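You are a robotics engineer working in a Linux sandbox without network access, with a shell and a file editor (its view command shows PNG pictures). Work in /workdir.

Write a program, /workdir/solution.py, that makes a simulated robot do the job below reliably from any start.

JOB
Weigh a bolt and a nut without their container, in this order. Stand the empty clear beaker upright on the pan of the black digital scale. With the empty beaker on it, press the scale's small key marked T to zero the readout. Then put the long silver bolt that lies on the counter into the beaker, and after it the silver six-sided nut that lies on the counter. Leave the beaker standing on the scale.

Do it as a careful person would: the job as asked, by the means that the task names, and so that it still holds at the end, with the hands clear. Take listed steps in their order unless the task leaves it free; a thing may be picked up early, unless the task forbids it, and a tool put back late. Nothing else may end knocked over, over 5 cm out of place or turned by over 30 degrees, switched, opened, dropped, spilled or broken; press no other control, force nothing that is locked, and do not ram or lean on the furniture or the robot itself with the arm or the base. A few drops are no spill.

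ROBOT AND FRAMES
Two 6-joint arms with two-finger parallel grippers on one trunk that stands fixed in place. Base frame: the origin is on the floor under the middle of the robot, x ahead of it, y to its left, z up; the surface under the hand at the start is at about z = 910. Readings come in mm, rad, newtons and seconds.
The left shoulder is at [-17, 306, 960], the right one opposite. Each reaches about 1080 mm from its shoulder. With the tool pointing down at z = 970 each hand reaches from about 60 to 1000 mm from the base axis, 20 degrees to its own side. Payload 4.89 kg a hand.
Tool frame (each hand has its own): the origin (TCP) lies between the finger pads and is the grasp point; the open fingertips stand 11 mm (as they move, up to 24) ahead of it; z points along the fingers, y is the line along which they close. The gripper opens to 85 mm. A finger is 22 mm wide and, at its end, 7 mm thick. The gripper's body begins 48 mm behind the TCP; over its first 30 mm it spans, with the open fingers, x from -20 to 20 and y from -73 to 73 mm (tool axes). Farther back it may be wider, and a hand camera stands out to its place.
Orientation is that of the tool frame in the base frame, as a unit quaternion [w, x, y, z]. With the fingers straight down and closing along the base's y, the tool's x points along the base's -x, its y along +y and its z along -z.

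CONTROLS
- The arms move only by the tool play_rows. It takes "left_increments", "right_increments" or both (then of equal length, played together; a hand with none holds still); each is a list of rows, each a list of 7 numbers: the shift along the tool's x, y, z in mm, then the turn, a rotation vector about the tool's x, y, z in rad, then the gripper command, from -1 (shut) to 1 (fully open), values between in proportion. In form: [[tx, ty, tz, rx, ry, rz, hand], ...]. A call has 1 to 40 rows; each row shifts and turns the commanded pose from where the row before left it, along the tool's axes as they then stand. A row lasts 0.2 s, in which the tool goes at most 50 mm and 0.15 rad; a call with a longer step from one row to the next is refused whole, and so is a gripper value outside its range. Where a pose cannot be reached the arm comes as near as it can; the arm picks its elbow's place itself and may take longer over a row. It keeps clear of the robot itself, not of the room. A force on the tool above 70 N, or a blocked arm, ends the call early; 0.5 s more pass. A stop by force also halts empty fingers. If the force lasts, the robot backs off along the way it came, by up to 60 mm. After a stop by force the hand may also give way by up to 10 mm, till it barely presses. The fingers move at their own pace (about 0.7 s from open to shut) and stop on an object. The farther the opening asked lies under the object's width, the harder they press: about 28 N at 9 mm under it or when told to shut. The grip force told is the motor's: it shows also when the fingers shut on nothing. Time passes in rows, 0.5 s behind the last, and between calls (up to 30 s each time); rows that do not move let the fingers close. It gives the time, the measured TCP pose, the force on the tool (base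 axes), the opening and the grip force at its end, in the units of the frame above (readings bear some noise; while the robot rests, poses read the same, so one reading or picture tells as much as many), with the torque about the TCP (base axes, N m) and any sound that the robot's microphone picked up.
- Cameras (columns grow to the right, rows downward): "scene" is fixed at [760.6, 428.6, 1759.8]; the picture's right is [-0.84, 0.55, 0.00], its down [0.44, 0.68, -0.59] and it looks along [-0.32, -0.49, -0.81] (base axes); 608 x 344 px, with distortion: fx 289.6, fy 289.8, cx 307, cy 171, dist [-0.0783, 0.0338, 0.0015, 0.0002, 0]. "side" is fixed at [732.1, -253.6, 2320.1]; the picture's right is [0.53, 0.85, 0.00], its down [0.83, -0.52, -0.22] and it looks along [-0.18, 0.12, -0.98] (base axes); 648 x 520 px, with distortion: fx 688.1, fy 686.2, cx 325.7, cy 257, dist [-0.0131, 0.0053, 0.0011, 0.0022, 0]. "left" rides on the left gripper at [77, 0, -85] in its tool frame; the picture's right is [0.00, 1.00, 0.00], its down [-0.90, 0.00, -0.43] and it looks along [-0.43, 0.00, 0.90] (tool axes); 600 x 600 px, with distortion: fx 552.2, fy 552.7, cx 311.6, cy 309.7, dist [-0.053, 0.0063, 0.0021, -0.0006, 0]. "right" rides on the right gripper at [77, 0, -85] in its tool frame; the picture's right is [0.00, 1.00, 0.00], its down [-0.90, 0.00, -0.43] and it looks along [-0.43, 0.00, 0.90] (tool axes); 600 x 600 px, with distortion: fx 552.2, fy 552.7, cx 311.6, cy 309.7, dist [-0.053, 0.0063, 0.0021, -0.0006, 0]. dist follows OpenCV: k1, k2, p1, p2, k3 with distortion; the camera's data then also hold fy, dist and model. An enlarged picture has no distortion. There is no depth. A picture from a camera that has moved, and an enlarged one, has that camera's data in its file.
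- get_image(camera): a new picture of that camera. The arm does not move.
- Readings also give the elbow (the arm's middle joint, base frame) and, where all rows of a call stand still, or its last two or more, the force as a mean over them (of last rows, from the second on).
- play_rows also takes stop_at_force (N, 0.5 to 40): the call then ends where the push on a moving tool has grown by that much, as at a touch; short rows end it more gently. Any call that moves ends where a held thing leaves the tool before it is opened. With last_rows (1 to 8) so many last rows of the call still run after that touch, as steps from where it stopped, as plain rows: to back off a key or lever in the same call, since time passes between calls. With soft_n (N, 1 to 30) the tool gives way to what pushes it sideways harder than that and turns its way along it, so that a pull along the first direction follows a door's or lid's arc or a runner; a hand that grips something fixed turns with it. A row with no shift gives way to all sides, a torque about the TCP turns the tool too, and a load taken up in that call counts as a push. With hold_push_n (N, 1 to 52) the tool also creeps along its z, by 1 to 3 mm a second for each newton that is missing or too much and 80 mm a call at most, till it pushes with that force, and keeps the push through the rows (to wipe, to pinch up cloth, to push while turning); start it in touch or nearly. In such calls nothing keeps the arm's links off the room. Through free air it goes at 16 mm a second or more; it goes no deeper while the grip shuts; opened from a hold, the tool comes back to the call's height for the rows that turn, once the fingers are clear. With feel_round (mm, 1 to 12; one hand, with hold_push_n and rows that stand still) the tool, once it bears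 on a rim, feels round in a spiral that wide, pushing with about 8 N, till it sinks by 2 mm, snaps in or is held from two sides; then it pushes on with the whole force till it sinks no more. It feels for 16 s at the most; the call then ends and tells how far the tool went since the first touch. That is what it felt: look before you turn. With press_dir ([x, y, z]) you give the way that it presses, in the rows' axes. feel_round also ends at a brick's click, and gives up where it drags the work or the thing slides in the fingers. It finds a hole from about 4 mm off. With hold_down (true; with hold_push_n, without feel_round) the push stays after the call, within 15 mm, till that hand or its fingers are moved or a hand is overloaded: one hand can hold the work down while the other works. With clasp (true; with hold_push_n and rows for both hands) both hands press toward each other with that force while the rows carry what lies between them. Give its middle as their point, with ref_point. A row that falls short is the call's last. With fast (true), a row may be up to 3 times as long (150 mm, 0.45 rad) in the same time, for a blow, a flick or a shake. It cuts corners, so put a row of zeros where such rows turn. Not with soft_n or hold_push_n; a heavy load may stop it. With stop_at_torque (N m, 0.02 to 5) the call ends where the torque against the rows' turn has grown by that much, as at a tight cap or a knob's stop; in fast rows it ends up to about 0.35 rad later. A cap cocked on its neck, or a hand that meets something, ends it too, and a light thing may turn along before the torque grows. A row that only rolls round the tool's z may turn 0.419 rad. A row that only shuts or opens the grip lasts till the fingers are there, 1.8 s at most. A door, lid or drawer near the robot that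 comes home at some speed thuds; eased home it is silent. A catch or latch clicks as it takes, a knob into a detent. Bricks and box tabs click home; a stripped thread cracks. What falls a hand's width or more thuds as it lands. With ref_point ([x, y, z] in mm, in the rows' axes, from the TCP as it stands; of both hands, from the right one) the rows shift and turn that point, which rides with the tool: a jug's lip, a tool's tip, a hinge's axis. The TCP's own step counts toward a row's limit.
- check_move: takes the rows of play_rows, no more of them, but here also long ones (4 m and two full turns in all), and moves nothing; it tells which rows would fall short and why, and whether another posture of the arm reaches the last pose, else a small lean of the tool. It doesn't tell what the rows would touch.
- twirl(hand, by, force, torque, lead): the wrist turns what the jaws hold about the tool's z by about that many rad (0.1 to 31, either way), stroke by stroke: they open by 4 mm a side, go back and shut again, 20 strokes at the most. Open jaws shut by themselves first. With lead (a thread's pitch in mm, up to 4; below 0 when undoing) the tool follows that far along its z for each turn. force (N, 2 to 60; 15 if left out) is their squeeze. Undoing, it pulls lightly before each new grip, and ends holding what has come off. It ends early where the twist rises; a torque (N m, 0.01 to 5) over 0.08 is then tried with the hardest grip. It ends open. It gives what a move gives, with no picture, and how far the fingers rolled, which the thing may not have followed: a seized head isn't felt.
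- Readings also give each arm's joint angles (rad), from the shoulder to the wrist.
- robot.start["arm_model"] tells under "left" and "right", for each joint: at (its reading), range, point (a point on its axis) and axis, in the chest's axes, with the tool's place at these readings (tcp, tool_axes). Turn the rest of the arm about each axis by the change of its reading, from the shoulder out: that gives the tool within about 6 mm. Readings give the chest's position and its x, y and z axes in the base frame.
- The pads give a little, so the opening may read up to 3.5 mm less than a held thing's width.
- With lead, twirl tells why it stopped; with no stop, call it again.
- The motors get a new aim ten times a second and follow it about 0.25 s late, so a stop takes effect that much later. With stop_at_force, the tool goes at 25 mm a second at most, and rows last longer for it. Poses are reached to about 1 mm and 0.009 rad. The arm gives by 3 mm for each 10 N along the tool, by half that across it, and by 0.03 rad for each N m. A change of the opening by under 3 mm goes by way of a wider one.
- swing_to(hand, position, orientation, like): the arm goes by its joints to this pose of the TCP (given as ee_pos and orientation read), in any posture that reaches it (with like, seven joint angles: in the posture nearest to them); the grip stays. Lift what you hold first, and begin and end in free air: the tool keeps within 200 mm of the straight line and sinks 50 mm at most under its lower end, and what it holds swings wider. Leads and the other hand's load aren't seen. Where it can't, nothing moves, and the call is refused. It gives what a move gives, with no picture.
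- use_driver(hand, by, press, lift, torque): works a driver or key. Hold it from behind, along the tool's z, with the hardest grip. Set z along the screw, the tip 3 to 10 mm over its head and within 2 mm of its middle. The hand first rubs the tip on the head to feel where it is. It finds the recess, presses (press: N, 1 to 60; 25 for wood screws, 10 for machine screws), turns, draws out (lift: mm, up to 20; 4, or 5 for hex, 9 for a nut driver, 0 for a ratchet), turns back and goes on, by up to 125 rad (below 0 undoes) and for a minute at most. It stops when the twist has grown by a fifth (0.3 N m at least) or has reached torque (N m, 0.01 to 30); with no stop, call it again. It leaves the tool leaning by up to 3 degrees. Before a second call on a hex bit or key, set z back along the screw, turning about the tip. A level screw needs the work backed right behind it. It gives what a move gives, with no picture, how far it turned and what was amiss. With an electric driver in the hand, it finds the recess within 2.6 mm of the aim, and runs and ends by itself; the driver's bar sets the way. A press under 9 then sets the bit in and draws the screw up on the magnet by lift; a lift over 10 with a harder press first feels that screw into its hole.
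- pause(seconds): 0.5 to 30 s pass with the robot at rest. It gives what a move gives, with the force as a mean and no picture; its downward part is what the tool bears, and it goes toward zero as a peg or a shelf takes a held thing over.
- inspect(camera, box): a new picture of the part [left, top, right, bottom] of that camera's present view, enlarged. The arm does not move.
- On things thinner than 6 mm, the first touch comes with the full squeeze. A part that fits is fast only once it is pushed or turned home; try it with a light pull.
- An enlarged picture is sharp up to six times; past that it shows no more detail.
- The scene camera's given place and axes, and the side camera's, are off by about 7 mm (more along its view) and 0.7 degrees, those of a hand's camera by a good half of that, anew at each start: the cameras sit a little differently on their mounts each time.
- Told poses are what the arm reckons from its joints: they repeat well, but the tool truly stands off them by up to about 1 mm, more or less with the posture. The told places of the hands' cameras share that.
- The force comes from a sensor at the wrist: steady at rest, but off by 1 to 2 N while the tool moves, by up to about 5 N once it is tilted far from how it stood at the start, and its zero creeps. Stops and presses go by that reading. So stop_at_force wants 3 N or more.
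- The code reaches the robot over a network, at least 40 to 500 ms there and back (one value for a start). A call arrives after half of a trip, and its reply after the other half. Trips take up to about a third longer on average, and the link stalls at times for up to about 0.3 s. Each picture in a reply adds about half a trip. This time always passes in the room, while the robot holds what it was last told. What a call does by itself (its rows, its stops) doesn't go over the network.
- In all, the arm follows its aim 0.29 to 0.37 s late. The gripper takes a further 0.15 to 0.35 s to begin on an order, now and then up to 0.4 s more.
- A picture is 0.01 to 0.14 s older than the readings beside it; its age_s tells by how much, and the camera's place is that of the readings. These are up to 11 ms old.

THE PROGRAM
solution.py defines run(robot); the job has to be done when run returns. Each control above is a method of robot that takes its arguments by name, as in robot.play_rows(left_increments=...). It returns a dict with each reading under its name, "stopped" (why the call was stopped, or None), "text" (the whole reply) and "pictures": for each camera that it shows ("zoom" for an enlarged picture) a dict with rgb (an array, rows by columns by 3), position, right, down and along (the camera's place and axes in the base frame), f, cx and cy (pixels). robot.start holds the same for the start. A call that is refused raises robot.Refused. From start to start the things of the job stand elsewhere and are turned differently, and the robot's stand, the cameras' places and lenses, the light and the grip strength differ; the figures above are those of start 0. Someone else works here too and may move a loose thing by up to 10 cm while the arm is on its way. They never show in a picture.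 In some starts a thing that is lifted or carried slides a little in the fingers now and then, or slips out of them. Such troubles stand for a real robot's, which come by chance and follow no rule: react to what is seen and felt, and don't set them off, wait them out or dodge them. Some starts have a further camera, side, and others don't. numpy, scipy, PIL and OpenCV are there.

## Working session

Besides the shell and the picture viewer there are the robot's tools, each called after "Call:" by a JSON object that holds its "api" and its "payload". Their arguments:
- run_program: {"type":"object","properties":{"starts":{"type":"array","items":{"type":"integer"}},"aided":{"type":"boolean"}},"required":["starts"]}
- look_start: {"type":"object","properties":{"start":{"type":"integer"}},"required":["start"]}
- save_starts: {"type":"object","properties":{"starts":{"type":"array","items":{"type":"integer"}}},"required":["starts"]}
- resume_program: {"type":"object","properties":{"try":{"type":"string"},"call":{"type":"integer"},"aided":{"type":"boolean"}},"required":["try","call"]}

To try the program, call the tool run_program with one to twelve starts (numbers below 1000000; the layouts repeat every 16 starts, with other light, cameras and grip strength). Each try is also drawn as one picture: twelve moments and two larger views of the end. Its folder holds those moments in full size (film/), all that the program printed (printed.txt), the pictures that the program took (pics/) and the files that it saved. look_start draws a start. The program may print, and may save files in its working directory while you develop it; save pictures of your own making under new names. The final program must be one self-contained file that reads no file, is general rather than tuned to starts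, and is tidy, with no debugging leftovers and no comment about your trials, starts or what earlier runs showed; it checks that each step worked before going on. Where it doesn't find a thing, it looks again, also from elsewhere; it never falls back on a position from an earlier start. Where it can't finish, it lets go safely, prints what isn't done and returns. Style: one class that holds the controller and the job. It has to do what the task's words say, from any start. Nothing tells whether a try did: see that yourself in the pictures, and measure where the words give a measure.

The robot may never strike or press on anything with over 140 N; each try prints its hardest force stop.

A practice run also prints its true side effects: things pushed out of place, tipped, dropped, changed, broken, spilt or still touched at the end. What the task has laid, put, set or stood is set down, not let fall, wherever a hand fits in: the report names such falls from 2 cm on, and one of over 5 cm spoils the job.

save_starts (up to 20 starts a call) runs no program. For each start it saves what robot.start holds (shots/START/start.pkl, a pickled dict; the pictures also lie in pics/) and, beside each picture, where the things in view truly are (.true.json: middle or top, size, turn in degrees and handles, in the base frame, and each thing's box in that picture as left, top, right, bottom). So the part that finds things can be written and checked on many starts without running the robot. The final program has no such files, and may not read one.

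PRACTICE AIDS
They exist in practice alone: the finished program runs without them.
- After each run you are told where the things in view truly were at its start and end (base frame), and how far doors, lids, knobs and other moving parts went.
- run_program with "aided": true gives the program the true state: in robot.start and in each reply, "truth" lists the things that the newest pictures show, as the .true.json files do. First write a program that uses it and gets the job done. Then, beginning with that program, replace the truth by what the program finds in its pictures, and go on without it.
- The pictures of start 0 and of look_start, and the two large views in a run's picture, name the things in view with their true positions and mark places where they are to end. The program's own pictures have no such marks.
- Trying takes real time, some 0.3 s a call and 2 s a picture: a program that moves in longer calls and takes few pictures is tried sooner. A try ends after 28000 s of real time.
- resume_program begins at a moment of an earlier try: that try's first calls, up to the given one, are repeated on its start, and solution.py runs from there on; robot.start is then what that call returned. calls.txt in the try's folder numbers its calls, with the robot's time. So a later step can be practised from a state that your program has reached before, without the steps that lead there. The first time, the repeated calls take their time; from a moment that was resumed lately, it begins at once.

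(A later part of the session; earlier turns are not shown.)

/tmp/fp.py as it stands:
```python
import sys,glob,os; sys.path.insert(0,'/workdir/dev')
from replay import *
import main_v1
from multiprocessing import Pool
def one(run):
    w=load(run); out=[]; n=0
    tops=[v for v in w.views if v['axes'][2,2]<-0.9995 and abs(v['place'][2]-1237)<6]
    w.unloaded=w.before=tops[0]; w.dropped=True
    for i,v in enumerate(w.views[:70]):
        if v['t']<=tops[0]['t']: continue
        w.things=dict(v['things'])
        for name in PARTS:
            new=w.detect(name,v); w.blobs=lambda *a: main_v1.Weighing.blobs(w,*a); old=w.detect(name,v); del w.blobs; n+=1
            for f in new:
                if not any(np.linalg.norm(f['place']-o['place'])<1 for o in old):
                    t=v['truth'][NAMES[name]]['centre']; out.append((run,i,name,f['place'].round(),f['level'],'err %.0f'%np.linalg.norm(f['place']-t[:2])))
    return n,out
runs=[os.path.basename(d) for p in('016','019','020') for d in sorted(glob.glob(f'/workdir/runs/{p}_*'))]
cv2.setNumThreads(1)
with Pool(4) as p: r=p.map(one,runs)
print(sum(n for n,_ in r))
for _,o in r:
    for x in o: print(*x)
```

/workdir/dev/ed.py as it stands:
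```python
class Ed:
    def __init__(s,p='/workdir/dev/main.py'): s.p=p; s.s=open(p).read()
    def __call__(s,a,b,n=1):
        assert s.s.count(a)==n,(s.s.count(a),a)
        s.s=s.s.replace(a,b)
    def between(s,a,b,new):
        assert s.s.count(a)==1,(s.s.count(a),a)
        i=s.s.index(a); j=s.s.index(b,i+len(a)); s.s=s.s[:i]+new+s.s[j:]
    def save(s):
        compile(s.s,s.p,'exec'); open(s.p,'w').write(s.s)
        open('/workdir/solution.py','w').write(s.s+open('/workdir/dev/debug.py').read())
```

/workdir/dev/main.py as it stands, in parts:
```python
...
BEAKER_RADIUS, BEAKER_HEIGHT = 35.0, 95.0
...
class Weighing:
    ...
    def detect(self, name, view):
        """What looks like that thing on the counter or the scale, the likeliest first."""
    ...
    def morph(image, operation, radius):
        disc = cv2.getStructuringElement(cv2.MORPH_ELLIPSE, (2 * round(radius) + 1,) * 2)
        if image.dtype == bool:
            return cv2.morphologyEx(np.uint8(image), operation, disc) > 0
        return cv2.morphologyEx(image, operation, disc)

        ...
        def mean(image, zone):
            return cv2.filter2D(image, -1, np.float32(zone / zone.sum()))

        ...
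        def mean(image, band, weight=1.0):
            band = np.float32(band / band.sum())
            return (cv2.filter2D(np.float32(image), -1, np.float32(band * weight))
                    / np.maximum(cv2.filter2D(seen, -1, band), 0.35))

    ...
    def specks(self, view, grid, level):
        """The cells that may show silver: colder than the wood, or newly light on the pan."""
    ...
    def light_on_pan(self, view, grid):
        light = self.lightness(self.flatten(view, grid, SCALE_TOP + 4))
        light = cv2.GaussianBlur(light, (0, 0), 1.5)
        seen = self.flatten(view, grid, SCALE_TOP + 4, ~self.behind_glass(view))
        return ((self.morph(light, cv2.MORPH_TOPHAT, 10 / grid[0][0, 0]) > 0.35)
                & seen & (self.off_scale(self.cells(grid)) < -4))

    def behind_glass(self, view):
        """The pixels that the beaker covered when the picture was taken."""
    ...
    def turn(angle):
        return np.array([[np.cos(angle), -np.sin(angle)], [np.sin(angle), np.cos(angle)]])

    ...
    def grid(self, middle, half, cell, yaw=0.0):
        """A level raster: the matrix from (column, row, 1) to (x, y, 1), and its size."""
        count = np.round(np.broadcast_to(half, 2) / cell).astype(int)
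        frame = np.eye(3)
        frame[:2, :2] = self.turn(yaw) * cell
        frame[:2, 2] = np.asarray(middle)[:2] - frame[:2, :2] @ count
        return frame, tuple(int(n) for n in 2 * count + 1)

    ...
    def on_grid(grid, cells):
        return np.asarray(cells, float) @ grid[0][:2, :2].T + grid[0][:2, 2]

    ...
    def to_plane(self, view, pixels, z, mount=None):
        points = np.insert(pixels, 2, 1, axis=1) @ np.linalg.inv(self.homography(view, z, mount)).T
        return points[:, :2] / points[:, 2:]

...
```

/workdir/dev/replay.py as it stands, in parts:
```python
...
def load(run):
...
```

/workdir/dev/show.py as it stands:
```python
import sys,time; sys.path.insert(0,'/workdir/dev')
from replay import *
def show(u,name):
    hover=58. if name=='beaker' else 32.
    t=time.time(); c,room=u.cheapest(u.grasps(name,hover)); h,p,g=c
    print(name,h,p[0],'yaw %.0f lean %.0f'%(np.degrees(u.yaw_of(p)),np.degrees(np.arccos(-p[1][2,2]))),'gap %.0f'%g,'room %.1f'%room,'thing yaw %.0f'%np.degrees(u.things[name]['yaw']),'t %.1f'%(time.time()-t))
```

View /workdir/dev/m.png

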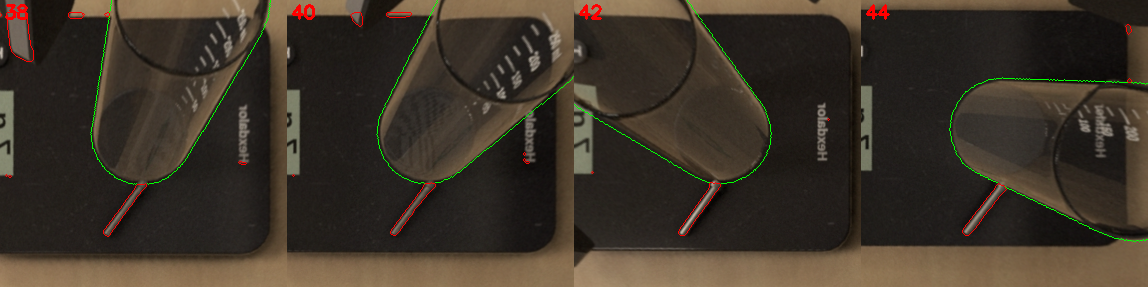

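```bash
cd /workdir && cat > /tmp/t2.py <<'EOF'
import sys; sys.path.insert(0,'/workdir/dev')
from show import *
w=load('022_start202'); V=w.views
tops=[i for i,v in enumerate(V) if v['axes'][2,2]<-0.9995 and abs(v['place'][2]-1237)<6]; print('overviews',tops[:4], [V[i]['beaker']['place'] for i in tops[:2]])
w.settled=V[tops[0]]; w.dropped=True; ims=[]
for i in (38,40,42,44):
    v=V[i]; v.pop('beaker'); w.things=dict(v['things'])
    z=932; mid=w.to_plane(v,v['lens'][None,:2,2],z)[0]; h=v['place'][2]-z; cell=max(h/450,.4); g=w.grid(mid,.8*h,cell)
    m=w.specks(v,g,928.0); L,n=ndimage.label(w.morph(m,cv2.MORPH_CLOSE,1/cell))
    print(i,'cell %.2f'%cell,'detect',[(f['place']) for f in w.detect('bolt',v)])
    for k in range(1,n+1):
        p=w.on_grid(g,np.argwhere(L==k)[:,::-1])
        if len(p)>40 and np.linalg.norm(p.mean(0)-(676,55))<50: print('   ',p.mean(0),np.round(cv2.minAreaRect(np.float32(p))[1]),len(p)*cell**2)
EOF
python3 /tmp/t2.py; diff <(sed -n '1,/^def run(robot)/p' runs/022_start202/solution.py) <(sed -n '1,/^def run(robot)/p' dev/main.py) && echo same code
```

```text
overviews [22, 37, 59, 91] [array([687.4,  -2.1]), array([688.1,   0.7])]
38 cell 0.57 detect []
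    [684.4  42.8] [ 5. 12.] 46.31584197530864
    [669.4  63. ] [ 4. 28.] 118.39894814814815
40 cell 0.57 detect []
    [685.3  42.6] [ 6. 14.] 60.34106172839506
    [669.5  62.9] [ 5. 28.] 117.74661234567901
42 cell 0.57 detect []
    [684.5  42.5] [ 7. 11.] 60.01280320987652
    [670.2  62.8] [ 5. 28.] 125.8646899753086
44 cell 0.57 detect []
    [683.8  43.4] [ 6. 10.] 55.47129377777776
    [668.7  62.7] [ 6. 28.] 150.5185983209876
same code
```

```bash
cd /workdir && cat > /tmp/e.py <<'EOF'
import sys; sys.path.insert(0,'/workdir/dev')
from ed import Ed
rep=Ed()
rep('''            printed = self.morph(self.light_on_pan(self.settled, grid), cv2.MORPH_DILATE, 3 / cell)
            return self.light_on_pan(view, grid) & ~printed
''','''            printed = self.light_on_pan(self.settled, grid, SPOUT)
            return self.light_on_pan(view, grid) & ~self.morph(printed, cv2.MORPH_DILATE, 3 / cell)
''')
rep('''    def light_on_pan(self, view, grid):
''','''    def light_on_pan(self, view, grid, margin=1.0):
        """The small light patches on the scale, clear of the glass by a margin."""
''')
rep('''SCALE_TOP + 4, ~self.behind_glass(view))''','''SCALE_TOP + 4, ~self.behind_glass(view, margin))''')
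rep('''    def behind_glass(self, view):
''','''    def behind_glass(self, view, margin=1.0):
''')
rep('''self.turn(yaw) @ (BEAKER_RADIUS + 1, 0)''','''self.turn(yaw) @ (BEAKER_RADIUS + margin, 0)''')
rep('''GRIP_HEIGHT = 70.0
''','''SPOUT = 7.0  # a margin round the wall that takes in the spout
GRIP_HEIGHT = 70.0
''')
rep.save()
EOF
python3 /tmp/e.py; awk 'length>100 {print FILENAME": "FNR": "length}' dev/main.py; python3 /tmp/t2.py; sed -i 's/w.unloaded=/w.settled=/' /tmp/fp.py; python3 /tmp/fp.py | awk 'NR==1 || $NF>5'; cat dev/main.py dev/debug.py dev/fault.py > solution.py
```

```text
overviews [22, 37, 59, 91] [array([687.4,  -2.1]), array([688.1,   0.7])]
38 cell 0.57 detect [array([674.4,  56.1])]
    [674.4  56.2] [ 5. 45.] 192.43906172839507
40 cell 0.57 detect [array([675.3,  55.5])]
    [675.5  55.1] [ 6. 46.] 206.79044938271605
42 cell 0.57 detect [array([674.9,  55.7])]
    [675.5  55.3] [ 7. 44.] 216.37048508641968
44 cell 0.57 detect [array([673.6,  56.5])]
    [673.6  56.3] [ 7. 43.] 241.3487869629629
900
```

Call:
{"api": "run_program", "payload": {"starts": [202], "aided": true}}

```text
start 202: the program ran to its end; ended at 374 s after 168 calls; force stops 0; side effects: none; picture: runs/023_start202/film.png
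truly, at the start (base frame, mm): lab beaker middle [593.0, -270.0, 957.0], turned 71.0 degrees; kitchen scale pan top [689.0, 0.0, 928.0], turned -90.0 degrees; kitchen scale tare button middle [585.0, -55.0, 929.0], slid to -0.0 (shut 0.0, open 2.0); 40 mm M5 bolt middle [357.0, 229.0, 914.0], turned 83.0 degrees; M8 nut middle [879.0, 79.0, 913.0], turned 74.0 degrees; black printer door middle [648.0, -542.0, 1132.0], turned to 0.0 degrees (shut 0.0, open 100.0)
truly, at the end (base frame, mm): lab beaker middle [689.0, -2.0, 975.0], turned 71.0 degrees; kitchen scale pan top [689.0, 0.0, 928.0], turned -90.0 degrees; kitchen scale tare button middle [585.0, -55.0, 929.0], slid to -0.0 (shut 0.0, open 2.0); 40 mm M5 bolt middle [689.0, -4.0, 935.0], turned 56.0 degrees; M8 nut middle [706.0, 14.0, 938.0], turned 161.0 degrees; black printer door middle [648.0, -542.0, 1132.0], turned to 0.0 degrees (shut 0.0, open 100.0); small carton right flap middle [540.0, 633.0, 1020.0], turned to -0.0 degrees (shut 0.0, open 150.0); small carton left flap middle [540.0, 738.0, 1020.0], turned to -0.0 degrees (shut 0.0, open 150.0); small carton middle [540.0, 685.0, 964.0], turned -90.0 degrees; black printer head middle [770.0, -526.0, 1240.0], slid to -0.0 (shut -70.0, open 100.0)
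truly, parts that move: kitchen scale tare button slides from 0 (shut) to 2 (open) mm: -0 at the start, -0 to 1.5 on the way, -0 at the end; black printer door turns from 0 (shut) to 100 (open) degrees: 0 at the start, 0 to 0 on the way, 0 at the end; small carton right flap turns from 0 (shut) to 150 (open) degrees: -0 at the start, -0 to -0 on the way, -0 at the end; small carton left flap turns from 0 (shut) to 150 (open) degrees: -0 at the start, -0 to -0 on the way, -0 at the end; black printer head slides from -70 (shut) to 100 (open) mm: -0 at the start, -0 to -0 on the way, -0 at the end
MODE drop+front
Done: find the scale
Done: stand the beaker on the scale
Done: zero the readout
STAGED drop bolt 68
STAGED shove (-77, -10)
Trying to put the bolt into the beaker: the bolt slipped out of the fingers
Done: put the bolt into the beaker
Done: put the nut into the beaker
cpu 26
```

```bash
cd /workdir && cp dev/main.py solution.py && cp dev/main.py dev/main_v2.py && grep -n -i -E "truth|pickle|open\(|debug|staged" solution.py; wc -l solution.py
```

```text
1217 solution.py
```

Call:
{"api": "run_program", "payload": {"starts": [300000,300001,300002,300003,300004,300005,300006,300007,300008,300009,300010,300011]}}

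```text
start 300000: the program ran to its end; ended at 230 s after 124 calls; force stops 0; side effects: none; picture: runs/024_start300000/film.png
truly, at the start (base frame, mm): lab beaker middle [537.0, -502.0, 957.0], turned 161.0 degrees; kitchen scale pan top [538.0, -54.0, 928.0], turned -90.0 degrees; kitchen scale tare button middle [434.0, -109.0, 929.0], slid to -0.0 (shut 0.0, open 2.0); 40 mm M5 bolt middle [670.0, 263.0, 914.0], turned -24.0 degrees; M8 nut middle [746.0, 126.0, 913.0], turned 134.0 degrees; black printer door middle [648.0, -542.0, 1132.0], turned to 0.0 degrees (shut 0.0, open 100.0); kitchen scale middle [520.0, -54.0, 919.0], turned -90.0 degrees; insulating tape middle [500.0, 276.0, 919.0], turned -90.0 degrees
truly, at the end (base frame, mm): lab beaker middle [540.0, -56.0, 975.0], turned 161.0 degrees; kitchen scale pan top [538.0, -54.0, 928.0], turned -90.0 degrees; kitchen scale tare button middle [434.0, -109.0, 929.0], slid to -0.0 (shut 0.0, open 2.0); 40 mm M5 bolt middle [536.0, -55.0, 935.0], turned -176.0 degrees; M8 nut middle [523.0, -44.0, 935.0], turned -129.0 degrees; black printer door middle [648.0, -542.0, 1132.0], turned to 0.0 degrees (shut 0.0, open 100.0); small carton right flap middle [540.0, 633.0, 1020.0], turned to -0.0 degrees (shut 0.0, open 150.0); small carton left flap middle [540.0, 738.0, 1020.0], turned to -0.0 degrees (shut 0.0, open 150.0); small carton middle [540.0, 685.0, 964.0], turned -90.0 degrees; black printer head middle [770.0, -526.0, 1240.0], slid to -0.0 (shut -70.0, open 100.0); insulating tape middle [500.0, 276.0, 919.0], turned -90.0 degrees
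truly, parts that move: kitchen scale tare button slides from 0 (shut) to 2 (open) mm: -0 at the start, -0 to 1.6 on the way, -0 at the end; black printer door turns from 0 (shut) to 100 (open) degrees: 0 at the start, 0 to 0 on the way, 0 at the end; small carton right flap turns from 0 (shut) to 150 (open) degrees: -0 at the start, -0 to -0 on the way, -0 at the end; small carton left flap turns from 0 (shut) to 150 (open) degrees: -0 at the start, -0 to -0 on the way, -0 at the end; black printer head slides from -70 (shut) to 100 (open) mm: -0 at the start, -0 to -0 on the way, -0 at the end
Done: find the scale
Done: stand the beaker on the scale
Done: zero the readout
Trying to put the bolt into the beaker: the bolt slipped out of the fingers
Done: put the bolt into the beaker
Done: put the nut into the beaker

start 300001: the program ran to its end; ended at 289 s after 128 calls; force stops 0; side effects: none; picture: runs/024_start300001/film.png
truly, at the start (base frame, mm): lab beaker middle [663.0, -293.0, 957.0], turned 35.0 degrees; kitchen scale pan top [538.0, 67.0, 928.0], turned -90.0 degrees; kitchen scale tare button middle [434.0, 12.0, 929.0], slid to -0.0 (shut 0.0, open 2.0); 40 mm M5 bolt middle [612.0, 220.0, 914.0], turned -3.0 degrees; M8 nut middle [804.0, 194.0, 913.0], turned 66.0 degrees; kitchen scale middle [520.0, 67.0, 919.0], turned -90.0 degrees
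truly, at the end (base frame, mm): lab beaker middle [537.0, 65.0, 975.0], turned 34.0 degrees; kitchen scale pan top [538.0, 67.0, 928.0], turned -90.0 degrees; kitchen scale tare button middle [434.0, 12.0, 929.0], slid to -0.0 (shut 0.0, open 2.0); 40 mm M5 bolt middle [539.0, 71.0, 935.0], turned -90.0 degrees; M8 nut middle [529.0, 68.0, 938.0], turned -88.0 degrees; black printer door middle [648.0, -542.0, 1132.0], turned to 0.0 degrees (shut 0.0, open 100.0); small carton right flap middle [540.0, 633.0, 1020.0], turned to -0.0 degrees (shut 0.0, open 150.0); small carton middle [540.0, 685.0, 964.0], turned -90.0 degrees; black printer head middle [770.0, -526.0, 1240.0], slid to -0.0 (shut -70.0, open 100.0); insulating tape middle [500.0, 397.0, 919.0], turned -90.0 degrees
truly, parts that move: kitchen scale tare button slides from 0 (shut) to 2 (open) mm: -0 at the start, -0 to 1.5 on the way, -0 at the end; small carton right flap turns from 0 (shut) to 150 (open) degrees: -0 at the start, -0 to -0 on the way, -0 at the end; small carton left flap turns from 0 (shut) to 150 (open) degrees: -0 at the start, -0 to -0 on the way, -0 at the end; black printer door turns from 0 (shut) to 100 (open) degrees: 0 at the start, 0 to 0 on the way, 0 at the end; black printer head slides from -70 (shut) to 100 (open) mm: -0 at the start, -0 to -0 on the way, -0 at the end
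Done: find the scale
Done: stand the beaker on the scale
Done: zero the readout
Done: put the bolt into the beaker
Trying to put the nut into the beaker: the nut slipped out of the fingers
Done: put the nut into the beaker

start 300002: the program ran to its end; ended at 231 s after 106 calls; force stops 0; side effects: none; picture: runs/024_start300002/film.png
truly, at the start (base frame, mm): lab beaker middle [588.0, -285.0, 957.0], turned 179.0 degrees; kitchen scale pan top [703.0, 50.0, 928.0], turned -90.0 degrees; kitchen scale tare button middle [599.0, -5.0, 929.0], slid to -0.0 (shut 0.0, open 2.0); 40 mm M5 bolt middle [456.0, 142.0, 914.0], turned 40.0 degrees; M8 nut middle [787.0, 215.0, 913.0], turned -112.0 degrees; black printer door middle [648.0, -492.0, 1132.0], turned to 0.0 degrees (shut 0.0, open 100.0); black printer head middle [770.0, -476.0, 1240.0], slid to -0.0 (shut -70.0, open 100.0); kitchen scale middle [685.0, 50.0, 919.0], turned -90.0 degrees; insulating tape middle [665.0, 380.0, 919.0], turned -90.0 degrees; black 3D printer middle [800.0, -513.0, 1113.0], turned -90.0 degrees
truly, at the end (base frame, mm): lab beaker middle [704.0, 49.0, 975.0], turned -179.0 degrees; kitchen scale pan top [703.0, 50.0, 928.0], turned -90.0 degrees; kitchen scale tare button middle [599.0, -5.0, 929.0], slid to -0.0 (shut 0.0, open 2.0); 40 mm M5 bolt middle [713.0, 46.0, 935.0], turned 98.0 degrees; M8 nut middle [702.0, 49.0, 935.0], turned -30.0 degrees; black printer door middle [648.0, -492.0, 1132.0], turned to 0.0 degrees (shut 0.0, open 100.0); small carton right flap middle [540.0, 683.0, 1020.0], turned to -0.0 degrees (shut 0.0, open 150.0); black printer head middle [770.0, -476.0, 1240.0], slid to -0.0 (shut -70.0, open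 100.0); small carton middle [540.0, 735.0, 964.0], turned -90.0 degrees
truly, parts that move: kitchen scale tare button slides from 0 (shut) to 2 (open) mm: -0 at the start, -0 to 1.5 on the way, -0 at the end; black printer door turns from 0 (shut) to 100 (open) degrees: 0 at the start, 0 to 0 on the way, 0 at the end; black printer head slides from -70 (shut) to 100 (open) mm: -0 at the start, -0 to -0 on the way, -0 at the end; small carton right flap turns from 0 (shut) to 150 (open) degrees: -0 at the start, -0 to -0 on the way, -0 at the end; small carton left flap turns from 0 (shut) to 150 (open) degrees: -0 at the start, -0 to -0 on the way, -0 at the end
Done: find the scale
Done: stand the beaker on the scale
Done: zero the readout
Done: put the bolt into the beaker
Done: put the nut into the beaker

start 300003: the program ran to its end; ended at 256 s after 115 calls; force stops 0; side effects: none; picture: runs/024_start300003/film.png
truly, at the start (base frame, mm): lab beaker middle [500.0, -443.0, 957.0], turned 69.0 degrees; kitchen scale pan top [538.0, -133.0, 928.0], turned -90.0 degrees; kitchen scale tare button middle [434.0, -188.0, 929.0], slid to -0.0 (shut 0.0, open 2.0); 40 mm M5 bolt middle [459.0, 288.0, 914.0], turned 40.0 degrees; M8 nut middle [701.0, 166.0, 913.0], turned -113.0 degrees; black printer door middle [648.0, -542.0, 1132.0], turned to 0.0 degrees (shut 0.0, open 100.0); insulating tape middle [500.0, 197.0, 919.0], turned -90.0 degrees; kitchen scale middle [520.0, -133.0, 919.0], turned -90.0 degrees; black printer head middle [770.0, -526.0, 1240.0], slid to -0.0 (shut -70.0, open 100.0)
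truly, at the end (base frame, mm): lab beaker middle [538.0, -135.0, 975.0], turned 69.0 degrees; kitchen scale pan top [538.0, -133.0, 928.0], turned -90.0 degrees; kitchen scale tare button middle [434.0, -188.0, 929.0], slid to -0.0 (shut 0.0, open 2.0); 40 mm M5 bolt middle [539.0, -134.0, 935.0], turned 90.0 degrees; M8 nut middle [539.0, -130.0, 941.0], turned -145.0 degrees; black printer door middle [648.0, -542.0, 1132.0], turned to 0.0 degrees (shut 0.0, open 100.0); black printer head middle [770.0, -526.0, 1240.0], slid to -0.0 (shut -70.0, open 100.0)
truly, parts that move: kitchen scale tare button slides from 0 (shut) to 2 (open) mm: -0 at the start, -0 to 1.5 on the way, -0 at the end; black printer door turns from 0 (shut) to 100 (open) degrees: 0 at the start, 0 to 0 on the way, 0 at the end; black printer head slides from -70 (shut) to 100 (open) mm: -0 at the start, -0 to -0 on the way, -0 at the end; small carton right flap turns from 0 (shut) to 150 (open) degrees: -0 at the start, -0 to -0 on the way, -0 at the end; small carton left flap turns from 0 (shut) to 150 (open) degrees: -0 at the start, -0 to -0 on the way, -0 at the end
Done: find the scale
Done: stand the beaker on the scale
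Done: zero the readout
Done: put the bolt into the beaker
Done: put the nut into the beaker

start 300004: the program ran to its end; ended at 247 s after 109 calls; force stops 0; side effects: none; picture: runs/024_start300004/film.png
truly, at the start (base frame, mm): lab beaker middle [601.0, -174.0, 957.0], turned 175.0 degrees; kitchen scale pan top [538.0, 141.0, 928.0], turned -90.0 degrees; kitchen scale tare button middle [434.0, 86.0, 929.0], slid to -0.0 (shut 0.0, open 2.0); 40 mm M5 bolt middle [414.0, 493.0, 914.0], turned -105.0 degrees; M8 nut middle [658.0, 157.0, 913.0], turned -168.0 degrees; kitchen scale middle [520.0, 141.0, 919.0], turned -90.0 degrees; insulating tape middle [500.0, 471.0, 919.0], turned -90.0 degrees; small carton right flap middle [540.0, 583.0, 1020.0], turned to -0.0 degrees (shut 0.0, open 150.0)
truly, at the end (base frame, mm): lab beaker middle [540.0, 141.0, 975.0], turned -176.0 degrees; kitchen scale pan top [538.0, 141.0, 928.0], turned -90.0 degrees; kitchen scale tare button middle [434.0, 86.0, 929.0], slid to -0.0 (shut 0.0, open 2.0); 40 mm M5 bolt middle [536.0, 143.0, 935.0], turned -111.0 degrees; M8 nut middle [551.0, 132.0, 938.0], turned -90.0 degrees; small carton right flap middle [540.0, 583.0, 1020.0], turned to -0.0 degrees (shut 0.0, open 150.0); black printer door middle [648.0, -592.0, 1132.0], turned to 0.0 degrees (shut 0.0, open 100.0); small carton left flap middle [540.0, 688.0, 1020.0], turned to -0.0 degrees (shut 0.0, open 150.0); small carton middle [540.0, 635.0, 964.0], turned -90.0 degrees; insulating tape middle [500.0, 471.0, 919.0], turned -90.0 degrees; large carton right flap middle [613.0, 842.0, 1075.0], turned to -0.0 degrees (shut 0.0, open 150.0)
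truly, parts that move: kitchen scale tare button slides from 0 (shut) to 2 (open) mm: -0 at the start, -0 to 1.5 on the way, -0 at the end; small carton right flap turns from 0 (shut) to 150 (open) degrees: -0 at the start, -0 to -0 on the way, -0 at the end; small carton left flap turns from 0 (shut) to 150 (open) degrees: -0 at the start, -0 to -0 on the way, -0 at the end; large carton right flap turns from 0 (shut) to 150 (open) degrees: -0 at the start, -0 to -0 on the way, -0 at the end; black printer door turns from 0 (shut) to 100 (open) degrees: 0 at the start, 0 to 0 on the way, 0 at the end
Done: find the scale
Done: stand the beaker on the scale
Done: zero the readout
Done: put the bolt into the beaker
Done: put the nut into the beaker

start 300005: the program ran to its end; ended at 210 s after 108 calls; force stops 0; side effects: none; picture: runs/024_start300005/film.png
truly, at the start (base frame, mm): lab beaker middle [445.0, -146.0, 957.0], turned -102.0 degrees; kitchen scale pan top [538.0, 3.0, 928.0], turned -90.0 degrees; kitchen scale tare button middle [434.0, -52.0, 929.0], slid to -0.0 (shut 0.0, open 2.0); 40 mm M5 bolt middle [582.0, 282.0, 914.0], turned -141.0 degrees; M8 nut middle [621.0, 405.0, 913.0], turned 102.0 degrees; kitchen scale middle [520.0, 3.0, 919.0], turned -90.0 degrees; insulating tape middle [500.0, 333.0, 919.0], turned -90.0 degrees
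truly, at the end (base frame, mm): lab beaker middle [538.0, 4.0, 975.0], turned -102.0 degrees; kitchen scale pan top [538.0, 3.0, 928.0], turned -90.0 degrees; kitchen scale tare button middle [434.0, -52.0, 929.0], slid to -0.0 (shut 0.0, open 2.0); 40 mm M5 bolt middle [523.0, 5.0, 935.0], turned -96.0 degrees; M8 nut middle [538.0, 3.0, 935.0], turned 95.0 degrees; small carton right flap middle [540.0, 583.0, 1020.0], turned to -0.0 degrees (shut 0.0, open 150.0); black printer door middle [648.0, -592.0, 1132.0], turned to 0.0 degrees (shut 0.0, open 100.0); small carton left flap middle [540.0, 688.0, 1020.0], turned to -0.0 degrees (shut 0.0, open 150.0); small carton middle [540.0, 635.0, 964.0], turned -90.0 degrees; black printer head middle [770.0, -576.0, 1240.0], slid to -0.0 (shut -70.0, open 100.0); insulating tape middle [500.0, 333.0, 919.0], turned -90.0 degrees; large carton right flap middle [613.0, 842.0, 1075.0], turned to -0.0 degrees (shut 0.0, open 150.0)
truly, parts that move: kitchen scale tare button slides from 0 (shut) to 2 (open) mm: -0 at the start, -0 to 1.5 on the way, -0 at the end; small carton right flap turns from 0 (shut) to 150 (open) degrees: -0 at the start, -0 to -0 on the way, -0 at the end; small carton left flap turns from 0 (shut) to 150 (open) degrees: -0 at the start, -0 to -0 on the way, -0 at the end; large carton right flap turns from 0 (shut) to 150 (open) degrees: -0 at the start, -0 to -0 on the way, -0 at the end; black printer door turns from 0 (shut) to 100 (open) degrees: 0 at the start, 0 to 0 on the way, 0 at the end; black printer head slides from -70 (shut) to 100 (open) mm: -0 at the start, -0 to -0 on the way, -0 at the end
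Done: find the scale
Done: stand the beaker on the scale
Done: zero the readout
Done: put the bolt into the beaker
Done: put the nut into the beaker

start 300006: the program ran to its end; ended at 207 s after 103 calls; force stops 0; side effects: none; picture: runs/024_start300006/film.png
truly, at the start (base frame, mm): lab beaker middle [454.0, -357.0, 957.0], turned 2.0 degrees; kitchen scale pan top [466.0, 0.0, 928.0], turned -90.0 degrees; kitchen scale tare button middle [362.0, -55.0, 929.0], slid to -0.0 (shut 0.0, open 2.0); 40 mm M5 bolt middle [365.0, 120.0, 914.0], turned 6.0 degrees; M8 nut middle [420.0, 218.0, 913.0], turned 98.0 degrees; kitchen scale middle [448.0, 0.0, 919.0], turned -90.0 degrees; black printer door middle [648.0, -542.0, 1132.0], turned to 0.0 degrees (shut 0.0, open 100.0); insulating tape middle [428.0, 330.0, 919.0], turned -90.0 degrees
truly, at the end (base frame, mm): lab beaker middle [463.0, 0.0, 975.0], turned 3.0 degrees; kitchen scale pan top [466.0, 0.0, 928.0], turned -90.0 degrees; kitchen scale tare button middle [362.0, -55.0, 929.0], slid to -0.0 (shut 0.0, open 2.0); 40 mm M5 bolt middle [455.0, -9.0, 935.0], turned 118.0 degrees; M8 nut middle [465.0, 2.0, 935.0], turned 28.0 degrees; black printer door middle [648.0, -542.0, 1132.0], turned to 0.0 degrees (shut 0.0, open 100.0); insulating tape middle [428.0, 330.0, 919.0], turned -90.0 degrees
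truly, parts that move: kitchen scale tare button slides from 0 (shut) to 2 (open) mm: -0 at the start, -0 to 1.5 on the way, -0 at the end; black printer door turns from 0 (shut) to 100 (open) degrees: 0 at the start, 0 to 0 on the way, 0 at the end; small carton right flap turns from 0 (shut) to 150 (open) degrees: -0 at the start, -0 to -0 on the way, -0 at the end; small carton left flap turns from 0 (shut) to 150 (open) degrees: -0 at the start, -0 to -0 on the way, -0 at the end
Done: find the scale
Done: stand the beaker on the scale
Done: zero the readout
Done: put the bolt into the beaker
Done: put the nut into the beaker

start 300007: the program ran to its end; ended at 218 s after 110 calls; force stops 0; side effects: none; picture: runs/024_start300007/film.png
truly, at the start (base frame, mm): lab beaker middle [570.0, -544.0, 957.0], turned -139.0 degrees; kitchen scale pan top [538.0, -108.0, 928.0], turned -90.0 degrees; kitchen scale tare button middle [434.0, -163.0, 929.0], slid to -0.0 (shut 0.0, open 2.0); 40 mm M5 bolt middle [515.0, 17.0, 914.0], turned -2.0 degrees; M8 nut middle [735.0, 80.0, 913.0], turned 130.0 degrees; black printer door middle [648.0, -592.0, 1132.0], turned to 0.0 degrees (shut 0.0, open 100.0); kitchen scale middle [520.0, -108.0, 919.0], turned -90.0 degrees; insulating tape middle [500.0, 222.0, 919.0], turned -90.0 degrees; black printer head middle [770.0, -576.0, 1240.0], slid to -0.0 (shut -70.0, open 100.0)
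truly, at the end (base frame, mm): lab beaker middle [538.0, -107.0, 975.0], turned -141.0 degrees; kitchen scale pan top [538.0, -108.0, 928.0], turned -90.0 degrees; kitchen scale tare button middle [434.0, -163.0, 929.0], slid to -0.0 (shut 0.0, open 2.0); 40 mm M5 bolt middle [525.0, -114.0, 934.0], turned -53.0 degrees; M8 nut middle [552.0, -109.0, 935.0], turned 89.0 degrees; black printer door middle [648.0, -592.0, 1132.0], turned to 0.0 degrees (shut 0.0, open 100.0); small carton middle [540.0, 635.0, 964.0], turned -90.0 degrees; black printer head middle [770.0, -576.0, 1240.0], slid to -0.0 (shut -70.0, open 100.0)
truly, parts that move: kitchen scale tare button slides from 0 (shut) to 2 (open) mm: -0 at the start, -0 to 1.5 on the way, -0 at the end; black printer door turns from 0 (shut) to 100 (open) degrees: 0 at the start, 0 to 0 on the way, 0 at the end; black printer head slides from -70 (shut) to 100 (open) mm: -0 at the start, -0 to -0 on the way, -0 at the end; small carton right flap turns from 0 (shut) to 150 (open) degrees: -0 at the start, -0 to -0 on the way, -0 at the end; small carton left flap turns from 0 (shut) to 150 (open) degrees: -0 at the start, -0 to -0 on the way, -0 at the end
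Done: find the scale
Done: stand the beaker on the scale
Done: zero the readout
Done: put the bolt into the beaker
Done: put the nut into the beaker

start 300008: the program ran to its end; ended at 244 s after 127 calls; force stops 0; side effects: none; picture: runs/024_start300008/film.png
truly, at the start (base frame, mm): lab beaker middle [486.0, -498.0, 957.0], turned 67.0 degrees; kitchen scale pan top [632.0, -50.0, 928.0], turned -90.0 degrees; kitchen scale tare button middle [528.0, -105.0, 929.0], slid to -0.0 (shut 0.0, open 2.0); 40 mm M5 bolt middle [371.0, 49.0, 914.0], turned 144.0 degrees; M8 nut middle [806.0, 335.0, 913.0], turned 13.0 degrees; kitchen scale middle [614.0, -50.0, 919.0], turned -90.0 degrees; insulating tape middle [594.0, 280.0, 919.0], turned -90.0 degrees; black printer door middle [648.0, -592.0, 1132.0], turned to 0.0 degrees (shut 0.0, open 100.0)
truly, at the end (base frame, mm): lab beaker middle [631.0, -52.0, 975.0], turned 67.0 degrees; kitchen scale pan top [632.0, -50.0, 928.0], turned -90.0 degrees; kitchen scale tare button middle [528.0, -105.0, 929.0], slid to -0.0 (shut 0.0, open 2.0); 40 mm M5 bolt middle [643.0, -53.0, 935.0], turned 72.0 degrees; M8 nut middle [612.0, -40.0, 935.0], turned 162.0 degrees; small carton right flap middle [540.0, 583.0, 1020.0], turned to -0.0 degrees (shut 0.0, open 150.0); black printer door middle [648.0, -592.0, 1132.0], turned to 0.0 degrees (shut 0.0, open 100.0); small carton left flap middle [540.0, 688.0, 1020.0], turned to -0.0 degrees (shut 0.0, open 150.0); small carton middle [540.0, 635.0, 964.0], turned -90.0 degrees; black printer head middle [770.0, -576.0, 1240.0], slid to -0.0 (shut -70.0, open 100.0); large carton right flap middle [613.0, 842.0, 1075.0],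 turned to -0.0 degrees (shut 0.0, open 150.0)
truly, parts that move: kitchen scale tare button slides from 0 (shut) to 2 (open) mm: -0 at the start, -0 to 1.5 on the way, -0 at the end; black printer door turns from 0 (shut) to 100 (open) degrees: 0 at the start, 0 to 0 on the way, 0 at the end; small carton right flap turns from 0 (shut) to 150 (open) degrees: -0 at the start, -0 to -0 on the way, -0 at the end; small carton left flap turns from 0 (shut) to 150 (open) degrees: -0 at the start, -0 to -0 on the way, -0 at the end; large carton right flap turns from 0 (shut) to 150 (open) degrees: -0 at the start, -0 to -0 on the way, -0 at the end; black printer head slides from -70 (shut) to 100 (open) mm: -0 at the start, -0 to -0 on the way, -0 at the end
Done: find the scale
Done: stand the beaker on the scale
Done: zero the readout
Done: put the bolt into the beaker
Trying to put the nut into the beaker: the nut slipped out of the fingers
Done: put the nut into the beaker

start 300009: the program ran to its end; ended at 199 s after 107 calls; force stops 0; side effects: none; picture: runs/024_start300009/film.png
truly, at the start (base frame, mm): lab beaker middle [493.0, -613.0, 957.0], turned 119.0 degrees; kitchen scale pan top [538.0, -169.0, 928.0], turned -90.0 degrees; kitchen scale tare button middle [434.0, -224.0, 929.0], slid to -0.0 (shut 0.0, open 2.0); 40 mm M5 bolt middle [463.0, 56.0, 914.0], turned 143.0 degrees; M8 nut middle [782.0, 89.0, 913.0], turned 45.0 degrees; black printer door middle [648.0, -542.0, 1132.0], turned to 0.0 degrees (shut 0.0, open 100.0); black printer head middle [770.0, -526.0, 1240.0], slid to -0.0 (shut -70.0, open 100.0); kitchen scale middle [520.0, -169.0, 919.0], turned -90.0 degrees; insulating tape middle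 [500.0, 161.0, 919.0], turned -90.0 degrees
truly, at the end (base frame, mm): lab beaker middle [538.0, -171.0, 975.0], turned 118.0 degrees; kitchen scale pan top [538.0, -169.0, 928.0], turned -90.0 degrees; kitchen scale tare button middle [434.0, -224.0, 929.0], slid to -0.0 (shut 0.0, open 2.0); 40 mm M5 bolt middle [535.0, -177.0, 936.0], turned 94.0 degrees; M8 nut middle [548.0, -162.0, 935.0], turned -32.0 degrees; black printer door middle [648.0, -542.0, 1132.0], turned to 0.0 degrees (shut 0.0, open 100.0); small carton right flap middle [540.0, 633.0, 1020.0], turned to -0.0 degrees (shut 0.0, open 150.0); small carton left flap middle [540.0, 738.0, 1020.0], turned to -0.0 degrees (shut 0.0, open 150.0); small carton middle [540.0, 685.0, 964.0], turned -90.0 degrees; black printer head middle [770.0, -526.0, 1240.0], slid to -0.0 (shut -70.0, open 100.0)
truly, parts that move: kitchen scale tare button slides from 0 (shut) to 2 (open) mm: -0 at the start, -0 to 1.6 on the way, -0 at the end; black printer door turns from 0 (shut) to 100 (open) degrees: 0 at the start, 0 to 0 on the way, 0 at the end; black printer head slides from -70 (shut) to 100 (open) mm: -0 at the start, -0 to -0 on the way, -0 at the end; small carton right flap turns from 0 (shut) to 150 (open) degrees: -0 at the start, -0 to -0 on the way, -0 at the end; small carton left flap turns from 0 (shut) to 150 (open) degrees: -0 at the start, -0 to -0 on the way, -0 at the end
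Done: find the scale
Done: stand the beaker on the scale
Done: zero the readout
Done: put the bolt into the beaker
Done: put the nut into the beaker

start 300010: the program ran to its end; ended at 205 s after 110 calls; force stops 0; side effects: none; picture: runs/024_start300010/film.png
truly, at the start (base frame, mm): lab beaker middle [593.0, -270.0, 957.0], turned 71.0 degrees; kitchen scale pan top [689.0, 0.0, 928.0], turned -90.0 degrees; kitchen scale tare button middle [585.0, -55.0, 929.0], slid to -0.0 (shut 0.0, open 2.0); 40 mm M5 bolt middle [357.0, 229.0, 914.0], turned 83.0 degrees; M8 nut middle [879.0, 79.0, 913.0], turned 74.0 degrees; black printer door middle [648.0, -542.0, 1132.0], turned to 0.0 degrees (shut 0.0, open 100.0)
truly, at the end (base frame, mm): lab beaker middle [689.0, -3.0, 975.0], turned 71.0 degrees; kitchen scale pan top [689.0, 0.0, 928.0], turned -90.0 degrees; kitchen scale tare button middle [585.0, -55.0, 929.0], slid to -0.0 (shut 0.0, open 2.0); 40 mm M5 bolt middle [706.0, -3.0, 935.0], turned 87.0 degrees; M8 nut middle [688.0, -6.0, 935.0], turned 149.0 degrees; black printer door middle [648.0, -542.0, 1132.0], turned to 0.0 degrees (shut 0.0, open 100.0); small carton right flap middle [540.0, 633.0, 1020.0], turned to -0.0 degrees (shut 0.0, open 150.0); small carton left flap middle [540.0, 738.0, 1020.0], turned to -0.0 degrees (shut 0.0, open 150.0); small carton middle [540.0, 685.0, 964.0], turned -90.0 degrees; black printer head middle [770.0, -526.0, 1240.0], slid to -0.0 (shut -70.0, open 100.0)
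truly, parts that move: kitchen scale tare button slides from 0 (shut) to 2 (open) mm: -0 at the start, -0 to 1.5 on the way, -0 at the end; black printer door turns from 0 (shut) to 100 (open) degrees: 0 at the start, 0 to 0 on the way, 0 at the end; small carton right flap turns from 0 (shut) to 150 (open) degrees: -0 at the start, -0 to -0 on the way, -0 at the end; small carton left flap turns from 0 (shut) to 150 (open) degrees: -0 at the start, -0 to -0 on the way, -0 at the end; black printer head slides from -70 (shut) to 100 (open) mm: -0 at the start, -0 to -0 on the way, -0 at the end
Done: find the scale
Done: stand the beaker on the scale
Done: zero the readout
Done: put the bolt into the beaker
Done: put the nut into the beaker

start 300011: the program ran to its end; ended at 244 s after 109 calls; force stops 0; side effects: none; picture: runs/024_start300011/film.png
truly, at the start (base frame, mm): lab beaker middle [439.0, -621.0, 957.0], turned -42.0 degrees; kitchen scale pan top [538.0, -220.0, 928.0], turned -90.0 degrees; kitchen scale tare button middle [434.0, -275.0, 929.0], slid to -0.0 (shut 0.0, open 2.0); 40 mm M5 bolt middle [600.0, -24.0, 914.0], turned 112.0 degrees; M8 nut middle [415.0, -111.0, 913.0], turned -67.0 degrees; black printer door middle [648.0, -592.0, 1132.0], turned to 0.0 degrees (shut 0.0, open 100.0); insulating tape middle [500.0, 110.0, 919.0], turned -90.0 degrees; kitchen scale middle [520.0, -220.0, 919.0], turned -90.0 degrees; black printer head middle [770.0, -576.0, 1240.0], slid to -0.0 (shut -70.0, open 100.0)
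truly, at the end (base frame, mm): lab beaker middle [537.0, -219.0, 975.0], turned -42.0 degrees; kitchen scale pan top [538.0, -220.0, 928.0], turned -90.0 degrees; kitchen scale tare button middle [434.0, -275.0, 929.0], slid to -0.0 (shut 0.0, open 2.0); 40 mm M5 bolt middle [528.0, -221.0, 935.0], turned 116.0 degrees; M8 nut middle [554.0, -207.0, 935.0], turned -1.0 degrees; black printer door middle [648.0, -592.0, 1132.0], turned to 0.0 degrees (shut 0.0, open 100.0); black printer head middle [770.0, -576.0, 1240.0], slid to -0.0 (shut -70.0, open 100.0)
truly, parts that move: kitchen scale tare button slides from 0 (shut) to 2 (open) mm: -0 at the start, -0 to 1.5 on the way, -0 at the end; black printer door turns from 0 (shut) to 100 (open) degrees: 0 at the start, 0 to 0 on the way, 0 at the end; black printer head slides from -70 (shut) to 100 (open) mm: -0 at the start, -0 to -0 on the way, -0 at the end; small carton right flap turns from 0 (shut) to 150 (open) degrees: -0 at the start, -0 to -0 on the way, -0 at the end; small carton left flap turns from 0 (shut) to 150 (open) degrees: -0 at the start, -0 to -0 on the way, -0 at the end
Done: find the scale
Done: stand the beaker on the scale
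Done: zero the readout
Done: put the bolt into the beaker
Done: put the nut into the beaker
```

Call:
{"api": "run_program", "payload": {"starts": [300012,300013,300014,300015]}}

```text
start 300012: the program ran to its end; ended at 199 s after 104 calls; force stops 0; side effects: none; picture: runs/025_start300012/film.png
truly, at the start (base frame, mm): lab beaker middle [421.0, -146.0, 957.0], turned -96.0 degrees; kitchen scale pan top [538.0, 125.0, 928.0], turned -90.0 degrees; kitchen scale tare button middle [434.0, 70.0, 929.0], slid to -0.0 (shut 0.0, open 2.0); 40 mm M5 bolt middle [647.0, 282.0, 914.0], turned -138.0 degrees; M8 nut middle [690.0, 440.0, 913.0], turned 148.0 degrees; insulating tape middle [500.0, 455.0, 919.0], turned -90.0 degrees; small carton right flap middle [540.0, 633.0, 1020.0], turned to -0.0 degrees (shut 0.0, open 150.0); kitchen scale middle [520.0, 125.0, 919.0], turned -90.0 degrees
truly, at the end (base frame, mm): lab beaker middle [541.0, 127.0, 975.0], turned -97.0 degrees; kitchen scale pan top [538.0, 125.0, 928.0], turned -90.0 degrees; kitchen scale tare button middle [434.0, 70.0, 929.0], slid to -0.0 (shut 0.0, open 2.0); 40 mm M5 bolt middle [541.0, 127.0, 935.0], turned -85.0 degrees; M8 nut middle [530.0, 128.0, 938.0], turned 78.0 degrees; black printer door middle [648.0, -542.0, 1132.0], turned to 0.0 degrees (shut 0.0, open 100.0); small carton right flap middle [540.0, 633.0, 1020.0], turned to -0.0 degrees (shut 0.0, open 150.0); small carton left flap middle [540.0, 738.0, 1020.0], turned to -0.0 degrees (shut 0.0, open 150.0); insulating tape middle [500.0, 455.0, 919.0], turned -90.0 degrees; small carton middle [540.0, 685.0, 964.0], turned -90.0 degrees
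truly, parts that move: kitchen scale tare button slides from 0 (shut) to 2 (open) mm: -0 at the start, -0 to 1.5 on the way, -0 at the end; small carton right flap turns from 0 (shut) to 150 (open) degrees: -0 at the start, -0 to -0 on the way, -0 at the end; small carton left flap turns from 0 (shut) to 150 (open) degrees: -0 at the start, -0 to -0 on the way, -0 at the end; black printer door turns from 0 (shut) to 100 (open) degrees: 0 at the start, 0 to 0 on the way, 0 at the end; large carton right flap turns from 0 (shut) to 150 (open) degrees: -0 at the start, -0 to -0 on the way, -0 at the end
Done: find the scale
Done: stand the beaker on the scale
Done: zero the readout
Done: put the bolt into the beaker
Done: put the nut into the beaker

start 300013: the program ran to its end; ended at 256 s after 111 calls; force stops 0; side effects: none; picture: runs/025_start300013/film.png
truly, at the start (base frame, mm): lab beaker middle [788.0, -286.0, 957.0], turned -35.0 degrees; kitchen scale pan top [618.0, -50.0, 928.0], turned -90.0 degrees; kitchen scale tare button middle [514.0, -105.0, 929.0], slid to -0.0 (shut 0.0, open 2.0); 40 mm M5 bolt middle [444.0, 292.0, 914.0], turned 91.0 degrees; M8 nut middle [636.0, 377.0, 913.0], turned -77.0 degrees; black printer door middle [648.0, -592.0, 1132.0], turned to 0.0 degrees (shut 0.0, open 100.0); kitchen scale middle [600.0, -50.0, 919.0], turned -90.0 degrees; black printer head middle [770.0, -576.0, 1240.0], slid to -0.0 (shut -70.0, open 100.0)
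truly, at the end (base frame, mm): lab beaker middle [616.0, -50.0, 975.0], turned -35.0 degrees; kitchen scale pan top [618.0, -50.0, 928.0], turned -90.0 degrees; kitchen scale tare button middle [514.0, -105.0, 929.0], slid to -0.0 (shut 0.0, open 2.0); 40 mm M5 bolt middle [625.0, -64.0, 935.0], turned 19.0 degrees; M8 nut middle [618.0, -51.0, 935.0], turned -94.0 degrees; small carton right flap middle [540.0, 583.0, 1020.0], turned to -0.0 degrees (shut 0.0, open 150.0); black printer door middle [648.0, -592.0, 1132.0], turned to 0.0 degrees (shut 0.0, open 100.0); small carton left flap middle [540.0, 688.0, 1020.0], turned to -0.0 degrees (shut 0.0, open 150.0); small carton middle [540.0, 635.0, 964.0], turned -90.0 degrees; black printer head middle [770.0, -576.0, 1240.0], slid to -0.0 (shut -70.0, open 100.0)
truly, parts that move: kitchen scale tare button slides from 0 (shut) to 2 (open) mm: -0 at the start, -0 to 1.5 on the way, -0 at the end; black printer door turns from 0 (shut) to 100 (open) degrees: 0 at the start, 0 to 0 on the way, 0 at the end; black printer head slides from -70 (shut) to 100 (open) mm: -0 at the start, -0 to -0 on the way, -0 at the end; small carton right flap turns from 0 (shut) to 150 (open) degrees: -0 at the start, -0 to -0 on the way, -0 at the end; small carton left flap turns from 0 (shut) to 150 (open) degrees: -0 at the start, -0 to -0 on the way, -0 at the end
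Done: find the scale
Done: stand the beaker on the scale
Done: zero the readout
Done: put the bolt into the beaker
Done: put the nut into the beaker

start 300014: the program ran to its end; ended at 190 s after 104 calls; force stops 0; side effects: none; picture: runs/025_start300014/film.png
truly, at the start (base frame, mm): lab beaker middle [394.0, -124.0, 957.0], turned -69.0 degrees; kitchen scale pan top [538.0, 193.0, 928.0], turned -90.0 degrees; kitchen scale tare button middle [434.0, 138.0, 929.0], slid to -0.0 (shut 0.0, open 2.0); 40 mm M5 bolt middle [373.0, 226.0, 914.0], turned -120.0 degrees; M8 nut middle [508.0, 362.0, 913.0], turned -114.0 degrees; small carton right flap middle [540.0, 633.0, 1020.0], turned to -0.0 degrees (shut 0.0, open 150.0); insulating tape middle [500.0, 523.0, 919.0], turned -90.0 degrees; kitchen scale middle [520.0, 193.0, 919.0], turned -90.0 degrees
truly, at the end (base frame, mm): lab beaker middle [537.0, 193.0, 975.0], turned -69.0 degrees; kitchen scale pan top [538.0, 193.0, 928.0], turned -90.0 degrees; kitchen scale tare button middle [434.0, 138.0, 929.0], slid to -0.0 (shut 0.0, open 2.0); 40 mm M5 bolt middle [539.0, 197.0, 935.0], turned -95.0 degrees; M8 nut middle [520.0, 175.0, 938.0], turned -35.0 degrees; black printer door middle [648.0, -542.0, 1132.0], turned to 0.0 degrees (shut 0.0, open 100.0); small carton right flap middle [540.0, 633.0, 1020.0], turned to -0.0 degrees (shut 0.0, open 150.0); insulating tape middle [500.0, 523.0, 919.0], turned -90.0 degrees; small carton middle [540.0, 685.0, 964.0], turned -90.0 degrees
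truly, parts that move: kitchen scale tare button slides from 0 (shut) to 2 (open) mm: -0 at the start, -0 to 1.5 on the way, -0 at the end; small carton right flap turns from 0 (shut) to 150 (open) degrees: -0 at the start, -0 to -0 on the way, -0 at the end; small carton left flap turns from 0 (shut) to 150 (open) degrees: -0 at the start, -0 to -0 on the way, -0 at the end; black printer door turns from 0 (shut) to 100 (open) degrees: 0 at the start, 0 to 0 on the way, 0 at the end
Done: find the scale
Done: stand the beaker on the scale
Done: zero the readout
Done: put the bolt into the beaker
Done: put the nut into the beaker

start 300015: the program ran to its end; ended at 227 s after 110 calls; force stops 0; side effects: none; picture: runs/025_start300015/film.png
truly, at the start (base frame, mm): lab beaker middle [362.0, -49.0, 957.0], turned -30.0 degrees; kitchen scale pan top [609.0, 50.0, 928.0], turned -90.0 degrees; kitchen scale tare button middle [505.0, -5.0, 929.0], slid to -0.0 (shut 0.0, open 2.0); 40 mm M5 bolt middle [690.0, 168.0, 914.0], turned 170.0 degrees; M8 nut middle [814.0, 366.0, 913.0], turned -135.0 degrees; kitchen scale middle [591.0, 50.0, 919.0], turned -90.0 degrees
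truly, at the end (base frame, mm): lab beaker middle [608.0, 51.0, 975.0], turned -30.0 degrees; kitchen scale pan top [609.0, 50.0, 928.0], turned -90.0 degrees; kitchen scale tare button middle [505.0, -5.0, 929.0], slid to -0.0 (shut 0.0, open 2.0); 40 mm M5 bolt middle [614.0, 43.0, 935.0], turned 153.0 degrees; M8 nut middle [615.0, 64.0, 938.0], turned 96.0 degrees; black printer door middle [598.0, -492.0, 1132.0], turned to 0.0 degrees (shut 0.0, open 100.0); small carton right flap middle [490.0, 683.0, 1020.0], turned to -0.0 degrees (shut 0.0, open 150.0); black printer head middle [720.0, -476.0, 1240.0], slid to -0.0 (shut -70.0, open 100.0); small carton left flap middle [490.0, 788.0, 1020.0], turned to -0.0 degrees (shut 0.0, open 150.0); small carton middle [490.0, 735.0, 964.0], turned -90.0 degrees; insulating tape middle [571.0, 380.0, 919.0], turned -90.0 degrees; black 3D printer middle [750.0, -514.0, 1113.0], turned -90.0 degrees
truly, parts that move: kitchen scale tare button slides from 0 (shut) to 2 (open) mm: -0 at the start, -0 to 1.5 on the way, -0 at the end; small carton right flap turns from 0 (shut) to 150 (open) degrees: -0 at the start, -0 to -0 on the way, -0 at the end; small carton left flap turns from 0 (shut) to 150 (open) degrees: -0 at the start, -0 to -0 on the way, -0 at the end; black printer door turns from 0 (shut) to 100 (open) degrees: 0 at the start, 0 to 0 on the way, 0 at the end; black printer head slides from -70 (shut) to 100 (open) mm: -0 at the start, -0 to -0 on the way, -0 at the end
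Done: find the scale
Done: stand the beaker on the scale
Done: zero the readout
Done: put the bolt into the beaker
Done: put the nut into the beaker
```

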